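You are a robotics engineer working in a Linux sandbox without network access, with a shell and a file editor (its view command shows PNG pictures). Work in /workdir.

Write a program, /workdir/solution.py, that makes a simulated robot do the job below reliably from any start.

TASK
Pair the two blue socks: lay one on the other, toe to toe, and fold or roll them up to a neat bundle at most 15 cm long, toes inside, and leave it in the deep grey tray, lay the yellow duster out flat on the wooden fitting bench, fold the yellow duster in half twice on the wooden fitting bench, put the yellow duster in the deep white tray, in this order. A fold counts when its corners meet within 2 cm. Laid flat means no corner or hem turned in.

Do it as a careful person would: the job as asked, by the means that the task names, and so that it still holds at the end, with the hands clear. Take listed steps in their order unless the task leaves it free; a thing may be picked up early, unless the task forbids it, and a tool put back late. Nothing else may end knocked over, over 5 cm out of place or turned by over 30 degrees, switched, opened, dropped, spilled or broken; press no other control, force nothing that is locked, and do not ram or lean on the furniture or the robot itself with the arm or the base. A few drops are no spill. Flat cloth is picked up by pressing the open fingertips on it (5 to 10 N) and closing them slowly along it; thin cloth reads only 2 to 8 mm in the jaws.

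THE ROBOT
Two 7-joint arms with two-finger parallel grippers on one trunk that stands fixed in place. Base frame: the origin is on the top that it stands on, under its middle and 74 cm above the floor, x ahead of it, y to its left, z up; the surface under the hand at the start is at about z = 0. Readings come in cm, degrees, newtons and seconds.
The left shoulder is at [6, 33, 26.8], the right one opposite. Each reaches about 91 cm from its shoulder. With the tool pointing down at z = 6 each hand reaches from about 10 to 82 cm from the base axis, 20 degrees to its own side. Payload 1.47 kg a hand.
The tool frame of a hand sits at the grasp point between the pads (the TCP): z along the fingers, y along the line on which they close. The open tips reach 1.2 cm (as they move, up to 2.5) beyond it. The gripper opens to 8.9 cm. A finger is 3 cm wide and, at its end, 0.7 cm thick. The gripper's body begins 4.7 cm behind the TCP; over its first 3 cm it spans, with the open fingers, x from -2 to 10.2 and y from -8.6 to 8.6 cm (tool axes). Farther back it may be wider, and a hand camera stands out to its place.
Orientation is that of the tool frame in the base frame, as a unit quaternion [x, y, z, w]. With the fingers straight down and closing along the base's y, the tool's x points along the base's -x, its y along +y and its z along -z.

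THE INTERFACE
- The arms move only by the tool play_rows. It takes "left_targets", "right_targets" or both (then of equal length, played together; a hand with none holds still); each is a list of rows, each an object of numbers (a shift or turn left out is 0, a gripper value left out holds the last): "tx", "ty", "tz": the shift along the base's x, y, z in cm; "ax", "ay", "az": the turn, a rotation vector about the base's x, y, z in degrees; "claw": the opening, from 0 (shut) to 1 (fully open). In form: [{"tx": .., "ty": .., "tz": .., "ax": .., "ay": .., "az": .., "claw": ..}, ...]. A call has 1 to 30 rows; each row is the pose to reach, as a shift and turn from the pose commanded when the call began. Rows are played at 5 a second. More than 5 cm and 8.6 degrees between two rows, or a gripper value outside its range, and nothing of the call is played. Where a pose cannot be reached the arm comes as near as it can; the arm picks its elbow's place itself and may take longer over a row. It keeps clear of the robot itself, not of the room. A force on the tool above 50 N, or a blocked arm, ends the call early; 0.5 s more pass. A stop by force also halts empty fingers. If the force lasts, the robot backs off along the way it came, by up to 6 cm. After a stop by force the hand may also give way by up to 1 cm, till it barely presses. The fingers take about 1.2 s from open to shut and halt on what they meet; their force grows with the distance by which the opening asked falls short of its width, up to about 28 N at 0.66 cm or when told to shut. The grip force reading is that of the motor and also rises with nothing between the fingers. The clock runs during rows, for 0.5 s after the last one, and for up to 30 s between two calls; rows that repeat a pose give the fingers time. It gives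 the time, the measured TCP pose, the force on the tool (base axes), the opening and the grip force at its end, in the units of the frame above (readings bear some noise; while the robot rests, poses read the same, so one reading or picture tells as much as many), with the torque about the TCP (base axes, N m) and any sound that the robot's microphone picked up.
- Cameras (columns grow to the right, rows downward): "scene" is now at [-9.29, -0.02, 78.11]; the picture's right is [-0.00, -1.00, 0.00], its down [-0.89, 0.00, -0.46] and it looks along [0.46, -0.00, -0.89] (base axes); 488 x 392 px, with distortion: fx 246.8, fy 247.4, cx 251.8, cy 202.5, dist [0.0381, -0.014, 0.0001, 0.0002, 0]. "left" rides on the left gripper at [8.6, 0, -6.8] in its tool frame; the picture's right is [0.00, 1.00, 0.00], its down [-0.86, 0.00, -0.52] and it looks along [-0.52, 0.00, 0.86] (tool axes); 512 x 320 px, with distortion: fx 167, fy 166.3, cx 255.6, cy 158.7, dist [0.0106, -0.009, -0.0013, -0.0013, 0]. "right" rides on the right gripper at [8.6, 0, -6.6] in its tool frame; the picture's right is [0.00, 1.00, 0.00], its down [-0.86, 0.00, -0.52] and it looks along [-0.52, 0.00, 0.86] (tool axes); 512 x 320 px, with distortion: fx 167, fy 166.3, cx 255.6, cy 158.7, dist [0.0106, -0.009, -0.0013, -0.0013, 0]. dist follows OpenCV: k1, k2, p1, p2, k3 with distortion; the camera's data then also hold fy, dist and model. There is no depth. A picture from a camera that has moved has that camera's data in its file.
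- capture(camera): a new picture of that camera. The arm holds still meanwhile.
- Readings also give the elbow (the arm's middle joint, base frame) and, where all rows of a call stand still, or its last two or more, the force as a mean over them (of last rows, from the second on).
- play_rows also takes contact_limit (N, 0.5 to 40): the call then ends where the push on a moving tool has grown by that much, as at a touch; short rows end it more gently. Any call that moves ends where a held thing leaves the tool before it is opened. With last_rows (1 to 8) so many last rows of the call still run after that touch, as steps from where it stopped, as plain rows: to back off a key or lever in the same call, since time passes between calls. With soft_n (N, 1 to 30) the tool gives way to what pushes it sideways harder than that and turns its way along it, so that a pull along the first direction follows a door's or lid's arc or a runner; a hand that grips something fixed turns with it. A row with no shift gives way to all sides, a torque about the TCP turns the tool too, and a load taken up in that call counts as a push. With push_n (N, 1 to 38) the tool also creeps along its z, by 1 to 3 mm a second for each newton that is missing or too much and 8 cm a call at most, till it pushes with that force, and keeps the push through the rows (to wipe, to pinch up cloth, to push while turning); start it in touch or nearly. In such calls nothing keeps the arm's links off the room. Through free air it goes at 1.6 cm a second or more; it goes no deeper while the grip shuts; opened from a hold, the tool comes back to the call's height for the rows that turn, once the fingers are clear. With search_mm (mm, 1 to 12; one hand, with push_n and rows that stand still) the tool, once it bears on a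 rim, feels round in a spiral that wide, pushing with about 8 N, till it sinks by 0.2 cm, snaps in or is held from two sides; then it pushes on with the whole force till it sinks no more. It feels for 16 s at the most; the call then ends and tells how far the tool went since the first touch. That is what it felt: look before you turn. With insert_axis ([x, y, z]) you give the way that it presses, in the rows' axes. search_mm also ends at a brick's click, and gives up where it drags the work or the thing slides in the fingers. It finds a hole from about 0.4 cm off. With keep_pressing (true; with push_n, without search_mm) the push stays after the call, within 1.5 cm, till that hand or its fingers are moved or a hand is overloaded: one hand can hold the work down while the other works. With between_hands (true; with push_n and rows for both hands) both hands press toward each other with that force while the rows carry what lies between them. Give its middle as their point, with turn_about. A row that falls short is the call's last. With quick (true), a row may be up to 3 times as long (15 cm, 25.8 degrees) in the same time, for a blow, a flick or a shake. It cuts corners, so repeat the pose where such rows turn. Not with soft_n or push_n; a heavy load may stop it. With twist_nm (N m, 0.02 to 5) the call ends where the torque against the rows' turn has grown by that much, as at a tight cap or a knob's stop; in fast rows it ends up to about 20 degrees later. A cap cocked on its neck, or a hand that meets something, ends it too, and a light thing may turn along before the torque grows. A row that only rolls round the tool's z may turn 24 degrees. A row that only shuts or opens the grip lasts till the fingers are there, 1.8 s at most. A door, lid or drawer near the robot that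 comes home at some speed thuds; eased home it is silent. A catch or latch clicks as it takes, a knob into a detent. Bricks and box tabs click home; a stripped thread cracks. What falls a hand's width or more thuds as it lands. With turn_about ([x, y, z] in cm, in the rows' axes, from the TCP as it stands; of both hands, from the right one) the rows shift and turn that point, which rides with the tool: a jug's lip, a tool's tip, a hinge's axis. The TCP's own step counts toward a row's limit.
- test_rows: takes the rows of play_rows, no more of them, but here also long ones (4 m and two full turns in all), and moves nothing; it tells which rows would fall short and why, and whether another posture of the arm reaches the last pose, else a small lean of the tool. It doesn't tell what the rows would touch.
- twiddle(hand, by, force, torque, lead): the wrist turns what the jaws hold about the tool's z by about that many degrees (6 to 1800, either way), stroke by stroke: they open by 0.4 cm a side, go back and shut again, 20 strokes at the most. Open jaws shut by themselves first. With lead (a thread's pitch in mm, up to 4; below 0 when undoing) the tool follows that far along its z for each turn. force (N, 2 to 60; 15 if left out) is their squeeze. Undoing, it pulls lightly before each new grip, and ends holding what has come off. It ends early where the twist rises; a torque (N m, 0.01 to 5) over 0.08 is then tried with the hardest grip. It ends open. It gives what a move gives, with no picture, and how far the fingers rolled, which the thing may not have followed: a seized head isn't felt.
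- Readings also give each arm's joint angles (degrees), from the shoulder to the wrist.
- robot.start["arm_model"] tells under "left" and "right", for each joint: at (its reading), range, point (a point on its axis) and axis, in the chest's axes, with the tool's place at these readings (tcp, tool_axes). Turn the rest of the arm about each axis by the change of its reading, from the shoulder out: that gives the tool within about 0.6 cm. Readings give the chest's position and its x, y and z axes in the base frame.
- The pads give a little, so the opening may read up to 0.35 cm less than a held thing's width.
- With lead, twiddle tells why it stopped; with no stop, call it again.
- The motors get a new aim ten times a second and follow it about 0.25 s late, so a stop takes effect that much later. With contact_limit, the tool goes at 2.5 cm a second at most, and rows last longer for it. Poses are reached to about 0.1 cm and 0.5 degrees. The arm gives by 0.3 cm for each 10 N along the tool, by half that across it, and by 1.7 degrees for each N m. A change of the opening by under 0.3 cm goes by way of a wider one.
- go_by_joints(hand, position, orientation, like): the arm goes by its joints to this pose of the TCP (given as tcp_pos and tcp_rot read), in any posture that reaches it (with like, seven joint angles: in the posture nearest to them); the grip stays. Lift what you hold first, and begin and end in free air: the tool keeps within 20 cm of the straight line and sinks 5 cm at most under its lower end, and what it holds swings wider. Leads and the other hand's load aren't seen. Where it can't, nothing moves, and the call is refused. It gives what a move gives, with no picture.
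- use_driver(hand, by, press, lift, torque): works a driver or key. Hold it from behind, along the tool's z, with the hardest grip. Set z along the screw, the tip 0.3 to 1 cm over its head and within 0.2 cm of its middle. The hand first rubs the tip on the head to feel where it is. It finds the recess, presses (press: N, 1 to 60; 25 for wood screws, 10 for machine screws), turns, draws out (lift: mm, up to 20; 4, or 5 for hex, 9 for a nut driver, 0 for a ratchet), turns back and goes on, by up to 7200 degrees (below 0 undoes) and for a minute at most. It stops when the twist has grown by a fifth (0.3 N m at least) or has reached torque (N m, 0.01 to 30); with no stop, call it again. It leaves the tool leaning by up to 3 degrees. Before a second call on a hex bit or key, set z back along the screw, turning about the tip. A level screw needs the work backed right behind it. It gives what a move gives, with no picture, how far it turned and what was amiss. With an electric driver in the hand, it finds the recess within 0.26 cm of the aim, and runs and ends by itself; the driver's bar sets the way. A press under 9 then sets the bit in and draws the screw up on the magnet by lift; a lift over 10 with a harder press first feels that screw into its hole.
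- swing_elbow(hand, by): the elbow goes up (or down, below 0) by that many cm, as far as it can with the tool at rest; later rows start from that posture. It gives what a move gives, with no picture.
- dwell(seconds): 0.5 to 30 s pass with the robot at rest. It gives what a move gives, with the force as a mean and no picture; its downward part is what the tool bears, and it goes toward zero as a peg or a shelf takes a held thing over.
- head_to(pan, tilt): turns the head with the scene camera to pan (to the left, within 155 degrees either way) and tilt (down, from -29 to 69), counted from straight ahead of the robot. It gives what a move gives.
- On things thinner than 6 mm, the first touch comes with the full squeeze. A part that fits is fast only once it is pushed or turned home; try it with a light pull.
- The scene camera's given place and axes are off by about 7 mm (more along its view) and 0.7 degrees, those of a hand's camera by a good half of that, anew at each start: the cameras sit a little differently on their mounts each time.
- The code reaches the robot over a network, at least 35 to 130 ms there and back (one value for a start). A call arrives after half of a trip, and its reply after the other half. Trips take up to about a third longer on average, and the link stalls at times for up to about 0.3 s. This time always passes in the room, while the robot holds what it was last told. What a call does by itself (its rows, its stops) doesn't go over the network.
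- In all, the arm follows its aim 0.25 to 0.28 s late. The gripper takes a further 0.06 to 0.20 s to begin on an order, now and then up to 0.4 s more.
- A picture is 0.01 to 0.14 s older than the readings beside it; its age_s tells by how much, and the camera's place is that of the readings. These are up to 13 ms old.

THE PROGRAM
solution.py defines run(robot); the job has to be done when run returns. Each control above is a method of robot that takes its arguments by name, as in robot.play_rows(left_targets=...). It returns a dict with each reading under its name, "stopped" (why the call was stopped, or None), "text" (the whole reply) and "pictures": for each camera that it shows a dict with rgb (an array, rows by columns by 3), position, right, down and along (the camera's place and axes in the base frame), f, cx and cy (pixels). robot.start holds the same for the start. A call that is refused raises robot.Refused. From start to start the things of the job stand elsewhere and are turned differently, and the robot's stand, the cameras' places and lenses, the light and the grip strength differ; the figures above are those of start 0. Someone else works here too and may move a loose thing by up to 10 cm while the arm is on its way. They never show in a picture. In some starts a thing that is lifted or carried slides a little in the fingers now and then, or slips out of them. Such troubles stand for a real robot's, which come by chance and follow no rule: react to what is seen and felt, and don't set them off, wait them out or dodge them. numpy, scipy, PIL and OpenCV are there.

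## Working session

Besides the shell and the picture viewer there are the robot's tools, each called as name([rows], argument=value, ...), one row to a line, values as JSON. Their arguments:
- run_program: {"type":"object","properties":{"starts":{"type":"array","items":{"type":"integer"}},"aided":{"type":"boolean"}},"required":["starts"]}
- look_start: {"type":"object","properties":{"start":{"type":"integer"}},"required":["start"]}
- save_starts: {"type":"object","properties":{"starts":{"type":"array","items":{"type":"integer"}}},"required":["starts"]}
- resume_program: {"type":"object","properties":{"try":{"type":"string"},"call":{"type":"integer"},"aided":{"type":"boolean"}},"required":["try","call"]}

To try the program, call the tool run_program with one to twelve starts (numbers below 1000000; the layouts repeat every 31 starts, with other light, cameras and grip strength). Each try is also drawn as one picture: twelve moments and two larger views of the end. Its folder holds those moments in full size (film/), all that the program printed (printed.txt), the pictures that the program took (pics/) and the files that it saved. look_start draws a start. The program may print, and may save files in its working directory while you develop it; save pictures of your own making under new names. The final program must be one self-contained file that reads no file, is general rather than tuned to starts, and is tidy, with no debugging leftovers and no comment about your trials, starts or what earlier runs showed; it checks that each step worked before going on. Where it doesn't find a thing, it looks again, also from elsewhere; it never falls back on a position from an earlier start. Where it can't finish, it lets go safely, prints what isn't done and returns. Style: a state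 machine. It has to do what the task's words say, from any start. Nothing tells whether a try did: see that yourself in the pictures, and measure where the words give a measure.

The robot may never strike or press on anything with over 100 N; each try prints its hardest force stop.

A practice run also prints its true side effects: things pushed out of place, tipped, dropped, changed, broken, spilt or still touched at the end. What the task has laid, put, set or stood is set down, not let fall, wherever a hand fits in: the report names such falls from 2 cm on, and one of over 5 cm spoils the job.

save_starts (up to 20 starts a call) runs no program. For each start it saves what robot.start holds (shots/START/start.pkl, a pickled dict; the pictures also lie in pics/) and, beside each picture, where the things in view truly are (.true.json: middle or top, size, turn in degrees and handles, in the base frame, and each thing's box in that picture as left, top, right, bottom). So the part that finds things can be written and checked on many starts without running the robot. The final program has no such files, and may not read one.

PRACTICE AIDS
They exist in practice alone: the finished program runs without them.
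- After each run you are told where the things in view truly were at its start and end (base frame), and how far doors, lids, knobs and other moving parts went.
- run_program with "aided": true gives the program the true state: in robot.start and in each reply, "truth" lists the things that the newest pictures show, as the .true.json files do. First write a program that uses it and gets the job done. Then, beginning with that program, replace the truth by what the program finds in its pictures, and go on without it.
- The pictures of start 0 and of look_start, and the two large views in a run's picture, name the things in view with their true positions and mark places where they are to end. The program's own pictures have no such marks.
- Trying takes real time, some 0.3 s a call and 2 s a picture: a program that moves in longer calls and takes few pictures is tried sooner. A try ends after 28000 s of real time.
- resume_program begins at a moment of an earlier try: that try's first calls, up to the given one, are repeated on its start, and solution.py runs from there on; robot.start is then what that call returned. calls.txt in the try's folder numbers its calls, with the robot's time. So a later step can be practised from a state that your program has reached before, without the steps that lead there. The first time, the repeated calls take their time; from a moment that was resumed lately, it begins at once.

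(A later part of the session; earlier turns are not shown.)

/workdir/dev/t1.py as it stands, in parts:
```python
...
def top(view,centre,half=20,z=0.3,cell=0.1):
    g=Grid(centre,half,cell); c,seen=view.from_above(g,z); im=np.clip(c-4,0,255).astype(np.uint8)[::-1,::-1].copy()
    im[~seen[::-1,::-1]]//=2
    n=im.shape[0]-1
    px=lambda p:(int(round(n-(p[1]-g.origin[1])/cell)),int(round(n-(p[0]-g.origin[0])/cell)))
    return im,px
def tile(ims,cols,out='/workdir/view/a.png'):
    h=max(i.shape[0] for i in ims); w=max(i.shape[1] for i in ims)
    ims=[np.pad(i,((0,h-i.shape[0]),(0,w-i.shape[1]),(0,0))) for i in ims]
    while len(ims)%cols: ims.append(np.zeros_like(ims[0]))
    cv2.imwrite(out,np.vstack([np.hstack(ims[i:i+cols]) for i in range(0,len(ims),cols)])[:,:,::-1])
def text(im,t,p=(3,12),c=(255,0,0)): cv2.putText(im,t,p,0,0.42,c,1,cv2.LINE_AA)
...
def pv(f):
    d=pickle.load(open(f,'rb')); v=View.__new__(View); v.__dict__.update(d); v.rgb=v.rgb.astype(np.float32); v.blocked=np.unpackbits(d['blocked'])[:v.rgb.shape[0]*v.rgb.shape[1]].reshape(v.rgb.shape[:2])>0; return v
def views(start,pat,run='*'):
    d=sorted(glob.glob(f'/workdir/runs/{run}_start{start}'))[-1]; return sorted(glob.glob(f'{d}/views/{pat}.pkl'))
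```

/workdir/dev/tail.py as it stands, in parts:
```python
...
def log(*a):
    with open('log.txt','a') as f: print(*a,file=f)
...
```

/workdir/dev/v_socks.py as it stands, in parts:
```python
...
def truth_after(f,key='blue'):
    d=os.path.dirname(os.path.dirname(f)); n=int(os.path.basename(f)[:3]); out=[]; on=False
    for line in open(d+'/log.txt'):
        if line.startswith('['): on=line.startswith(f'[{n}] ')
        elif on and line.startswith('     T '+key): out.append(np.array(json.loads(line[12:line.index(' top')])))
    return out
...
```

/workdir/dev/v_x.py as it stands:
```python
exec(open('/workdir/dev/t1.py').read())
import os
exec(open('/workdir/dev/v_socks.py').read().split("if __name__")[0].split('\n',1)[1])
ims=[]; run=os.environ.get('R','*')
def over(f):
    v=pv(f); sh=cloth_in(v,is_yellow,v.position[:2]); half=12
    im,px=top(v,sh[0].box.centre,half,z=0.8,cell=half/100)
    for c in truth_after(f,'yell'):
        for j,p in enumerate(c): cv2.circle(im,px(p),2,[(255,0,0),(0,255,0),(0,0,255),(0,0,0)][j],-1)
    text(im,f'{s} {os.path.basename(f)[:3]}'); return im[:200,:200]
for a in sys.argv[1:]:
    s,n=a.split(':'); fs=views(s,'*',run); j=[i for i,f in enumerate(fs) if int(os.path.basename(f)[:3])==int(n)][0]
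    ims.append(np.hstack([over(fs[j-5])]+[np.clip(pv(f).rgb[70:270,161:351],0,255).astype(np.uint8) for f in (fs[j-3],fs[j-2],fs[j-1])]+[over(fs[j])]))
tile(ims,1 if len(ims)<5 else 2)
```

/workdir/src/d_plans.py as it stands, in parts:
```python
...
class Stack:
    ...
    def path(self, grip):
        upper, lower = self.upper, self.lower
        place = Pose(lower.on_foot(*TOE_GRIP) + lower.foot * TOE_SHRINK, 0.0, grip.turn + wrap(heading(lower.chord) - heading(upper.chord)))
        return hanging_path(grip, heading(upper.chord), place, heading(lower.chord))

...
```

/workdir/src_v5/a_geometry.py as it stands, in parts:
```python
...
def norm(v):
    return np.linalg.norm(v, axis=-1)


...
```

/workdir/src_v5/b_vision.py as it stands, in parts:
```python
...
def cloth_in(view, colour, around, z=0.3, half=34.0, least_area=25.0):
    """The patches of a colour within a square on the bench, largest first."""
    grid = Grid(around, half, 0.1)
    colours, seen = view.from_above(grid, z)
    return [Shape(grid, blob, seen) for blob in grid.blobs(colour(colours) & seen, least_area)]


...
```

View /workdir/view/a.png

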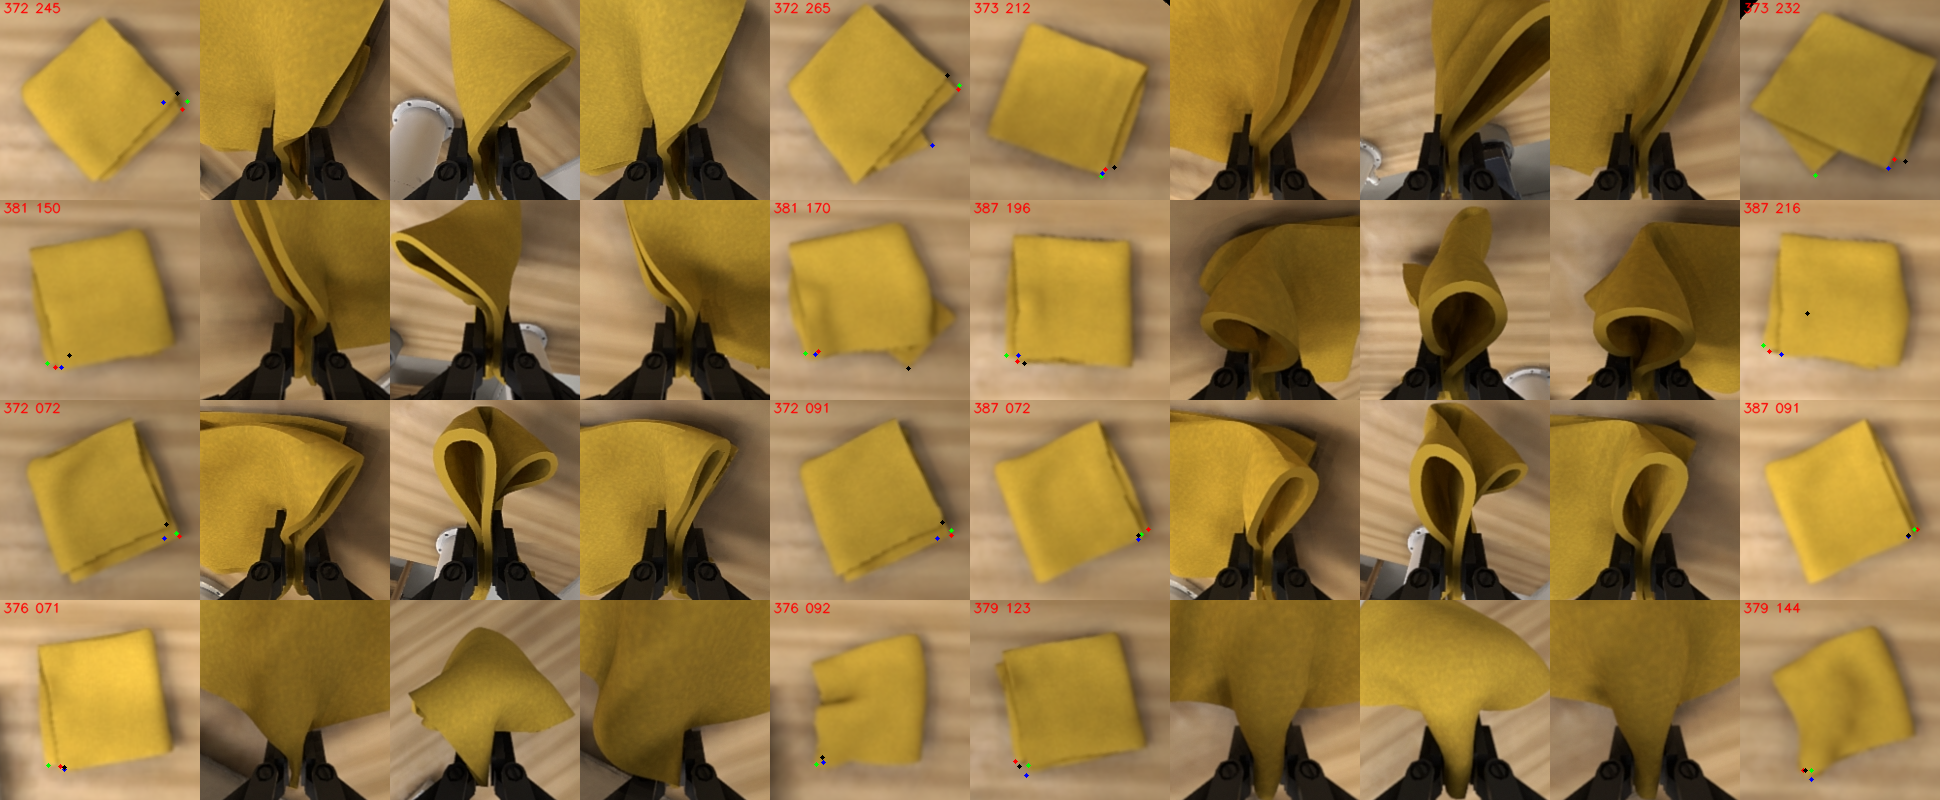

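```bash
cd /workdir; cat > /tmp/t.py <<'E'
import glob,numpy as np,itertools
F=[eval(l[3:]) for f in sorted(glob.glob('/workdir/runs/030_start*/log.txt')) for l in open(f) if l.startswith('F2')]
F+=[dict(u=[1.1,1.9,.9],v=[0,-.1,0]),dict(u=[.3,.4,-1],v=[-1.1,-.3,.2])]
P=np.array([[[0,0]]+list(zip(a['u'],a['v'])) for a in F]); ok=np.abs(P).max((1,2))<2.55; Q=P[ok]
print(Q.mean(0).T.round(2),Q.std(0).T.round(2),sep='\n')
print('L3-L4',(Q[:,2]-Q[:,3]).mean(0).round(2),(Q[:,2]-Q[:,3]).std(0).round(2))
m=lambda P:np.linalg.norm(P[:,:,None]-P[:,None],axis=-1).max((1,2))
R=[]
for du,ds,v1,v2 in itertools.product(np.arange(-1.2,.1,.1),np.arange(-.4,.5,.1),np.arange(-.2,.9,.1),np.arange(-.2,1,.1)):
    D=np.array([[0,0],[ds,v1],[du-ds,v1+v2],[du,v2]]); R.append(((m(Q+D)**3).mean(),du,ds,v1,v2,np.sort(m(P+D)).round(1)))
R.sort(key=lambda r:r[0]); print(np.round(R[0][1:5],1),R[0][5])
E
python /tmp/t.py; R=030 N=1 python - <<'E'
import sys; sys.argv=['x']
exec(open('/workdir/dev/v_x.py').read().split("for a in sys.argv")[0])
def big(s,n,half=11):
    f=views(s,'%03d*'%n,'030')[0]; v=pv(f); sh=cloth_in(v,is_yellow,v.position[:2]); im,px=top(v,sh[0].box.centre,half,z=1.0,cell=half/150)
    im=np.clip((im.astype(float)-60)*1.5,0,255).astype(np.uint8)
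    for c in truth_after(f,'yell'):
        for j,p in enumerate(c): cv2.circle(im,px(p),2,[(255,0,0),(0,255,0),(0,0,255),(0,0,0)][j],-1)
    text(im,f'{s} {n}'); return im[:300,:300]
tile([big(*a) for a in [(372,72),(376,71),(380,71),(381,69),(383,87),(383,255),(386,75),(391,65),(392,90),(402,90)]],5)
E
```

```text
[[ 0.    0.81  1.52  0.39]
 [ 0.   -0.52 -0.56 -0.79]]
[[0.   0.58 0.66 0.66]
 [0.   0.46 0.5  0.64]]
L3-L4 [1.13 0.23] [0.76 0.77]
[-0.4  0.2  0.1  0.2] [1.2 1.3 1.5 1.5 1.6 1.6 1.6 1.7 1.8 1.8 1.8 1.9 2.1 2.2 2.4 2.9 3.9 4. ]
```

View /workdir/view/a.png

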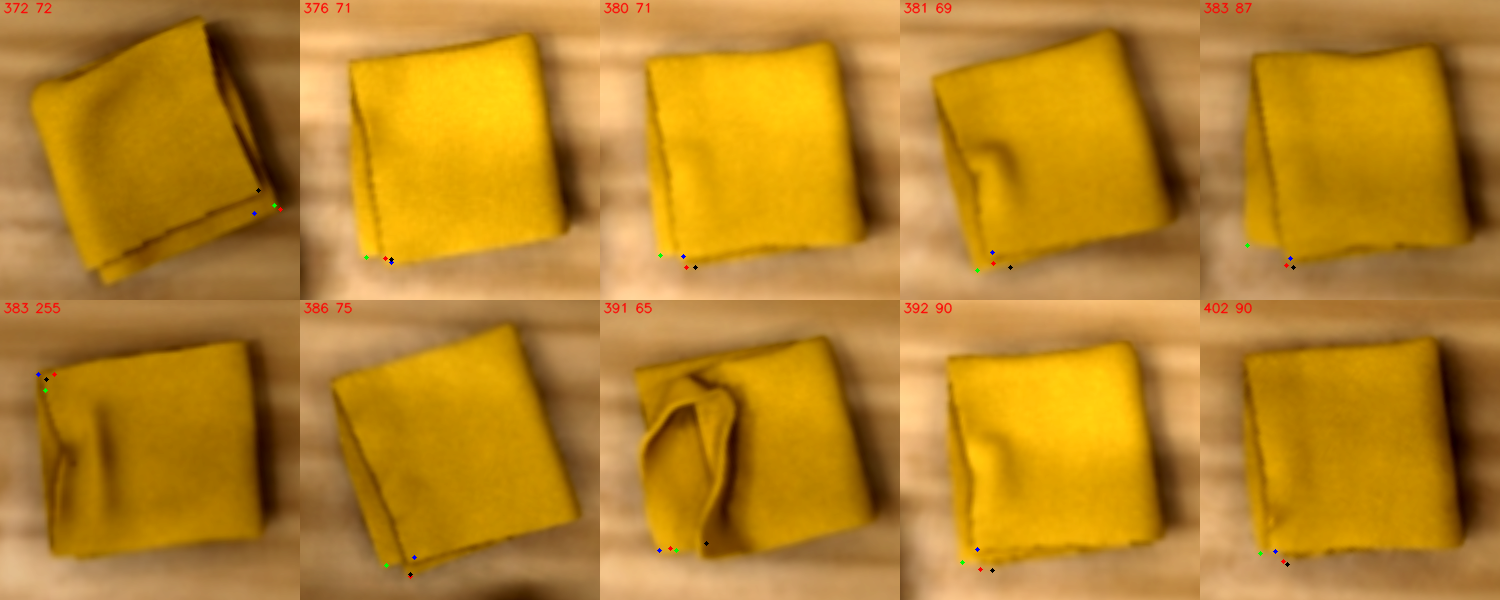

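```bash
cd /workdir; grep -n -i -B1 -A7 "flap.wipe\|def wipe" src_v2/*.py src_v3/*.py | cut -c1-190 | head -50; grep -l -i "wipe" runs/*/log.txt | sed 's/_start.*//' | uniq -c; grep -n -i "drag\|slide\|nudge" dev/e[0-9].py dev/e1[0-5].py | cut -c1-160 | head -20
```

```text
src_v3/e_job.py-133-        self.peek(hand)
src_v3/e_job.py:134:        pose = self.arms.pose(hand).shifted(inward * flap.wipe)
src_v3/e_job.py:135:        if flap.wipe:
src_v3/e_job.py-136-            self.arms.glide({hand: [pose]}, 1.0)
src_v3/e_job.py-137-        back = -pose.axes()[2] * 4.0
src_v3/e_job.py-138-        self.arms.glide({hand: [pose.shifted(back[:2], back[2]), replace(pose.shifted(back[:2], 9.0), lean=np.zeros(2))]}, 2.0)
src_v3/e_job.py-139-
src_v3/e_job.py-140-    def stow(self, name, flap, inward, tray_name):
src_v3/e_job.py-141-        """Takes a folded cloth by an edge and lays it in a tray."""
src_v3/e_job.py-142-        shape = self.shapes[0]
     12 runs/010
      2 runs/015
     12 runs/016
      1 runs/017
     12 runs/018
      7 runs/026
      7 runs/027
     12 runs/028
```

```bash
cd /workdir; R=030 python - <<'E'
import sys; sys.argv=['x']
exec(open('/workdir/dev/v_x.py').read().split("for a in sys.argv")[0])
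def big(s,n,half=6):
    fs=views(s,'*','030'); j=[i for i,f in enumerate(fs) if int(os.path.basename(f)[:3])==n][0]; f=fs[j+1]
    v=pv(f); c=np.array(truth_after(f,'yell')[0]); im,px=top(v,c[:,:2].mean(0),half,z=1.0,cell=half/150)
    im=np.clip((im.astype(float)-40)*1.3,0,255).astype(np.uint8)
    for j in np.argsort(c[:,2]):
        p=v.position+(c[j]-v.position)*(v.position[2]-1)/(v.position[2]-c[j,2]); cv2.circle(im,px(p),2,[(255,0,0),(0,255,0),(0,0,255),(0,0,0)][list(np.argsort(c[:,2])).index(j)],-1)
    text(im,f'{s} {n} cam {(v.position-c.mean(0)).round()}'); return im[:300,:300]
tile([big(*a) for a in [(372,72),(376,71),(380,71),(381,69),(383,87),(379,104),(386,75),(387,72),(392,90),(402,90)]],5)
E
```

```text
(no output)
```

View /workdir/view/a.png

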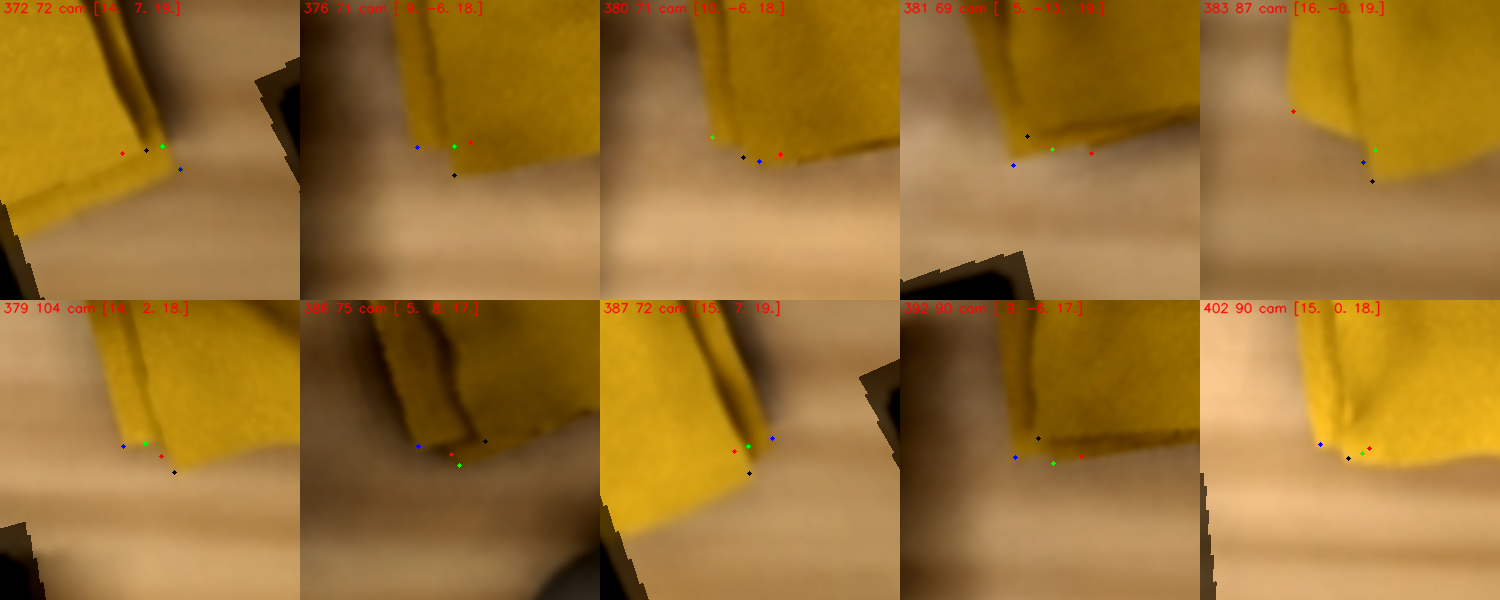

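```bash
cd /workdir; for s in 380 381 383 387 391 392 402; do awk '/== peel/{p=1;n++} /== inspect/{if(p){p=0;q=1}} p&&/play_rows/{a=a" "$3":"$(NF-4)} q&&/T yell/{print FILENAME, a; print prev; print $0; a="";q=0} !p&&!q&&/T yell/{prev=$0}' runs/030_start$s/log.txt | cut -c1-200; done; R=030 python - <<'E'
import sys; sys.argv=['x']
exec(open('/workdir/dev/v_x.py').read().split("for a in sys.argv")[0])
ims=[]
for s in (380,381,387,391):
    fs=views(s,'*','030'); j=[i for i,f in enumerate(fs) if 'peel' in f][0]; fs=[f for f in fs[j:] if 'inspect' in f][:7]
    for f in fs+fs[-1:]*(7-len(fs)):
        v=pv(f); sh=cloth_in(v,is_yellow,v.position[:2],half=45); im,px=top(v,sh[0].box.centre,23,cell=.22)
        for c in truth_after(f,'yell'):
            for j,p in enumerate(c): cv2.circle(im,px(p),2,[(255,0,0),(0,255,0),(0,0,255),(0,0,0)][j],-1)
        al=views(s,'*','030'); k=al.index(f); text(im,f'{s} {os.path.basename(f)[:3]} > '+(os.path.basename(al[k+1]).split('_')[2] if k+1<len(al) else '')); ims.append(im)
tile(ims,7)
E
```

```text
runs/030_start380/log.txt  1:w3.95 3:w3.95 12:w4.01 8:w0.33 30:w0.23 6:w0.23 7:w4.51 4:w4.51
     T yell [[23.3, -5.1, 0.3], [24.1, -2.9, 0.8], [23.4, -4.5, 2.5], [27.1, -8.3, 0.3]] top 4.3 open 0.25
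     T yell [[34.2, -13.1, 0.6], [44.0, -17.8, 0.3], [44.5, -40.5, 0.3], [35.3, -15.6, 2.1]] top 4.1 open 0.37
runs/030_start380/log.txt  1:w4.04 3:w4.04 12:w4.04 8:w0.49 21:w0.49 7:w4.58 4:w4.48
     T yell [[24.2, -11.0, 0.3], [50.8, -4.3, 0.3], [56.9, -23.3, 0.6], [30.1, -18.7, 0.8]] top 2.0 open 0.72
     T yell [[49.0, 17.4, 0.3], [59.7, 30.4, 0.3], [54.4, 21.2, 0.3], [54.7, -3.6, 2.1]] top 3.4 open 0.49
runs/030_start381/log.txt  1:w4.04 3:w4.04 12:w4.04 8:w0.83 30:w0.65 2:w0.65 7:w4.52 4:w4.52
     T yell [[21.9, -9.4, 0.3], [21.6, -7.8, 0.3], [21.5, -9.0, 3.7], [19.9, -20.2, 1.2]] top 3.7 open 0.31
     T yell [[21.2, -10.4, 0.5], [29.9, -25.3, 0.3], [33.3, -40.7, 0.3], [30.0, -25.9, 0.8]] top 5.2 open 0.41
runs/030_start383/log.txt  1:w3.96 3:w3.96 12:w3.96 8:w0.4 30:w0.37 7:w0.37 7:w4.63 4:w4.57
     T yell [[25.2, -2.5, 0.3], [25.9, -0.2, 0.3], [24.9, -3.2, 2.5], [26.7, -4.7, 0.4]] top 3.3 open 0.28
     T yell [[26.5, -11.5, 0.3], [33.8, -29.5, 0.7], [43.4, -40.5, 0.3], [34.8, -22.9, 0.5]] top 3.9 open 0.41
runs/030_start383/log.txt  1:w4.04 3:w4.04 12:w4.04 8:w0.24 27:w0.02 7:w4.47 4:w4.47
     T yell [[53.0, -8.9, 0.3], [49.8, -20.3, 3.4], [58.7, -23.3, 0.4], [41.1, -22.7, 1.2]] top 6.8 open 0.27
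     T yell [[56.2, -9.3, 0.7], [55.4, -21.6, 2.9], [65.8, -26.3, 0.7], [44.2, -26.0, 2.4]] top 5.2 open 0.36
runs/030_start387/log.txt  1:w3.95 3:w3.95 12:w3.95 8:w0.86 30:w0.72 7:w0.72 7:w4.6 4:w4.49
     T yell [[28.6, -43.8, 0.8], [28.5, -43.7, 0.3], [25.3, -40.5, 0.3], [27.4, -42.8, 1.7]] top 3.3 open 0.29
     T yell [[43.5, -1.7, 0.3], [43.7, -23.0, 0.3], [44.6, -26.9, 0.3], [46.8, -2.9, 0.3]] top 3.2 open 0.38
runs/030_start391/log.txt  1:w4.0 3:w4.0 12:w4.0 8:w0.87 30:w0.73 2:w0.73 7:w4.52 4:w4.52
     T yell [[28.0, -1.9, 1.5], [28.3, -2.0, 2.0], [28.3, -1.6, 2.5], [27.1, -6.5, 0.7]] top 3.8 open 0.27
     T yell [[24.9, -19.7, 0.4], [24.5, -20.5, 0.8], [32.0, -42.2, 0.4], [35.9, -40.3, 0.3]] top 3.0 open 0.4
runs/030_start391/log.txt  1:w4.0 3:w4.0 12:w4.0 8:w0.68 24:w0.61 7:w4.52 4:w4.52
     T yell [[19.8, -15.4, 0.3], [19.3, -18.7, 1.1], [35.3, -40.9, 0.3], [37.6, -36.1, 0.3]] top 3.4 open 0.38
     T yell [[44.0, -13.3, 0.3], [31.2, -25.6, 0.3], [47.9, -11.2, 0.3], [53.9, 2.7, 0.3]] top 3.3 open 0.52
runs/030_start392/log.txt  1:w3.96 3:w3.96 12:w3.98 8:w1.27 30:w0.84 4:w0.91 6:w4.62 4:w4.47
     T yell [[26.6, -0.6, 0.3], [25.0, -0.7, 0.3], [24.7, -2.7, 1.6], [28.9, -1.1, 0.3]] top 4.0 open 0.26
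     T yell [[32.4, -35.6, 0.3], [32.0, -41.7, 0.3], [33.2, -40.7, 1.0], [35.2, -29.5, 0.3]] top 4.8 open 0.28
runs/030_start402/log.txt  1:w4.01 3:w4.01 12:w4.03 8:w0.82 30:w0.41 30:w0.41 7:w0.41 7:w4.49 4:w4.49
     T yell [[31.4, -2.7, 0.3], [30.2, -2.1, 0.3], [28.4, -3.7, 2.8], [25.1, -10.3, 1.3]] top 3.5 open 0.3
     T yell [[27.0, -17.8, 0.3], [32.2, -26.3, 0.3], [28.9, -22.1, 3.1], [28.7, -16.3, 0.3]] top 7.7 open 0.24
```

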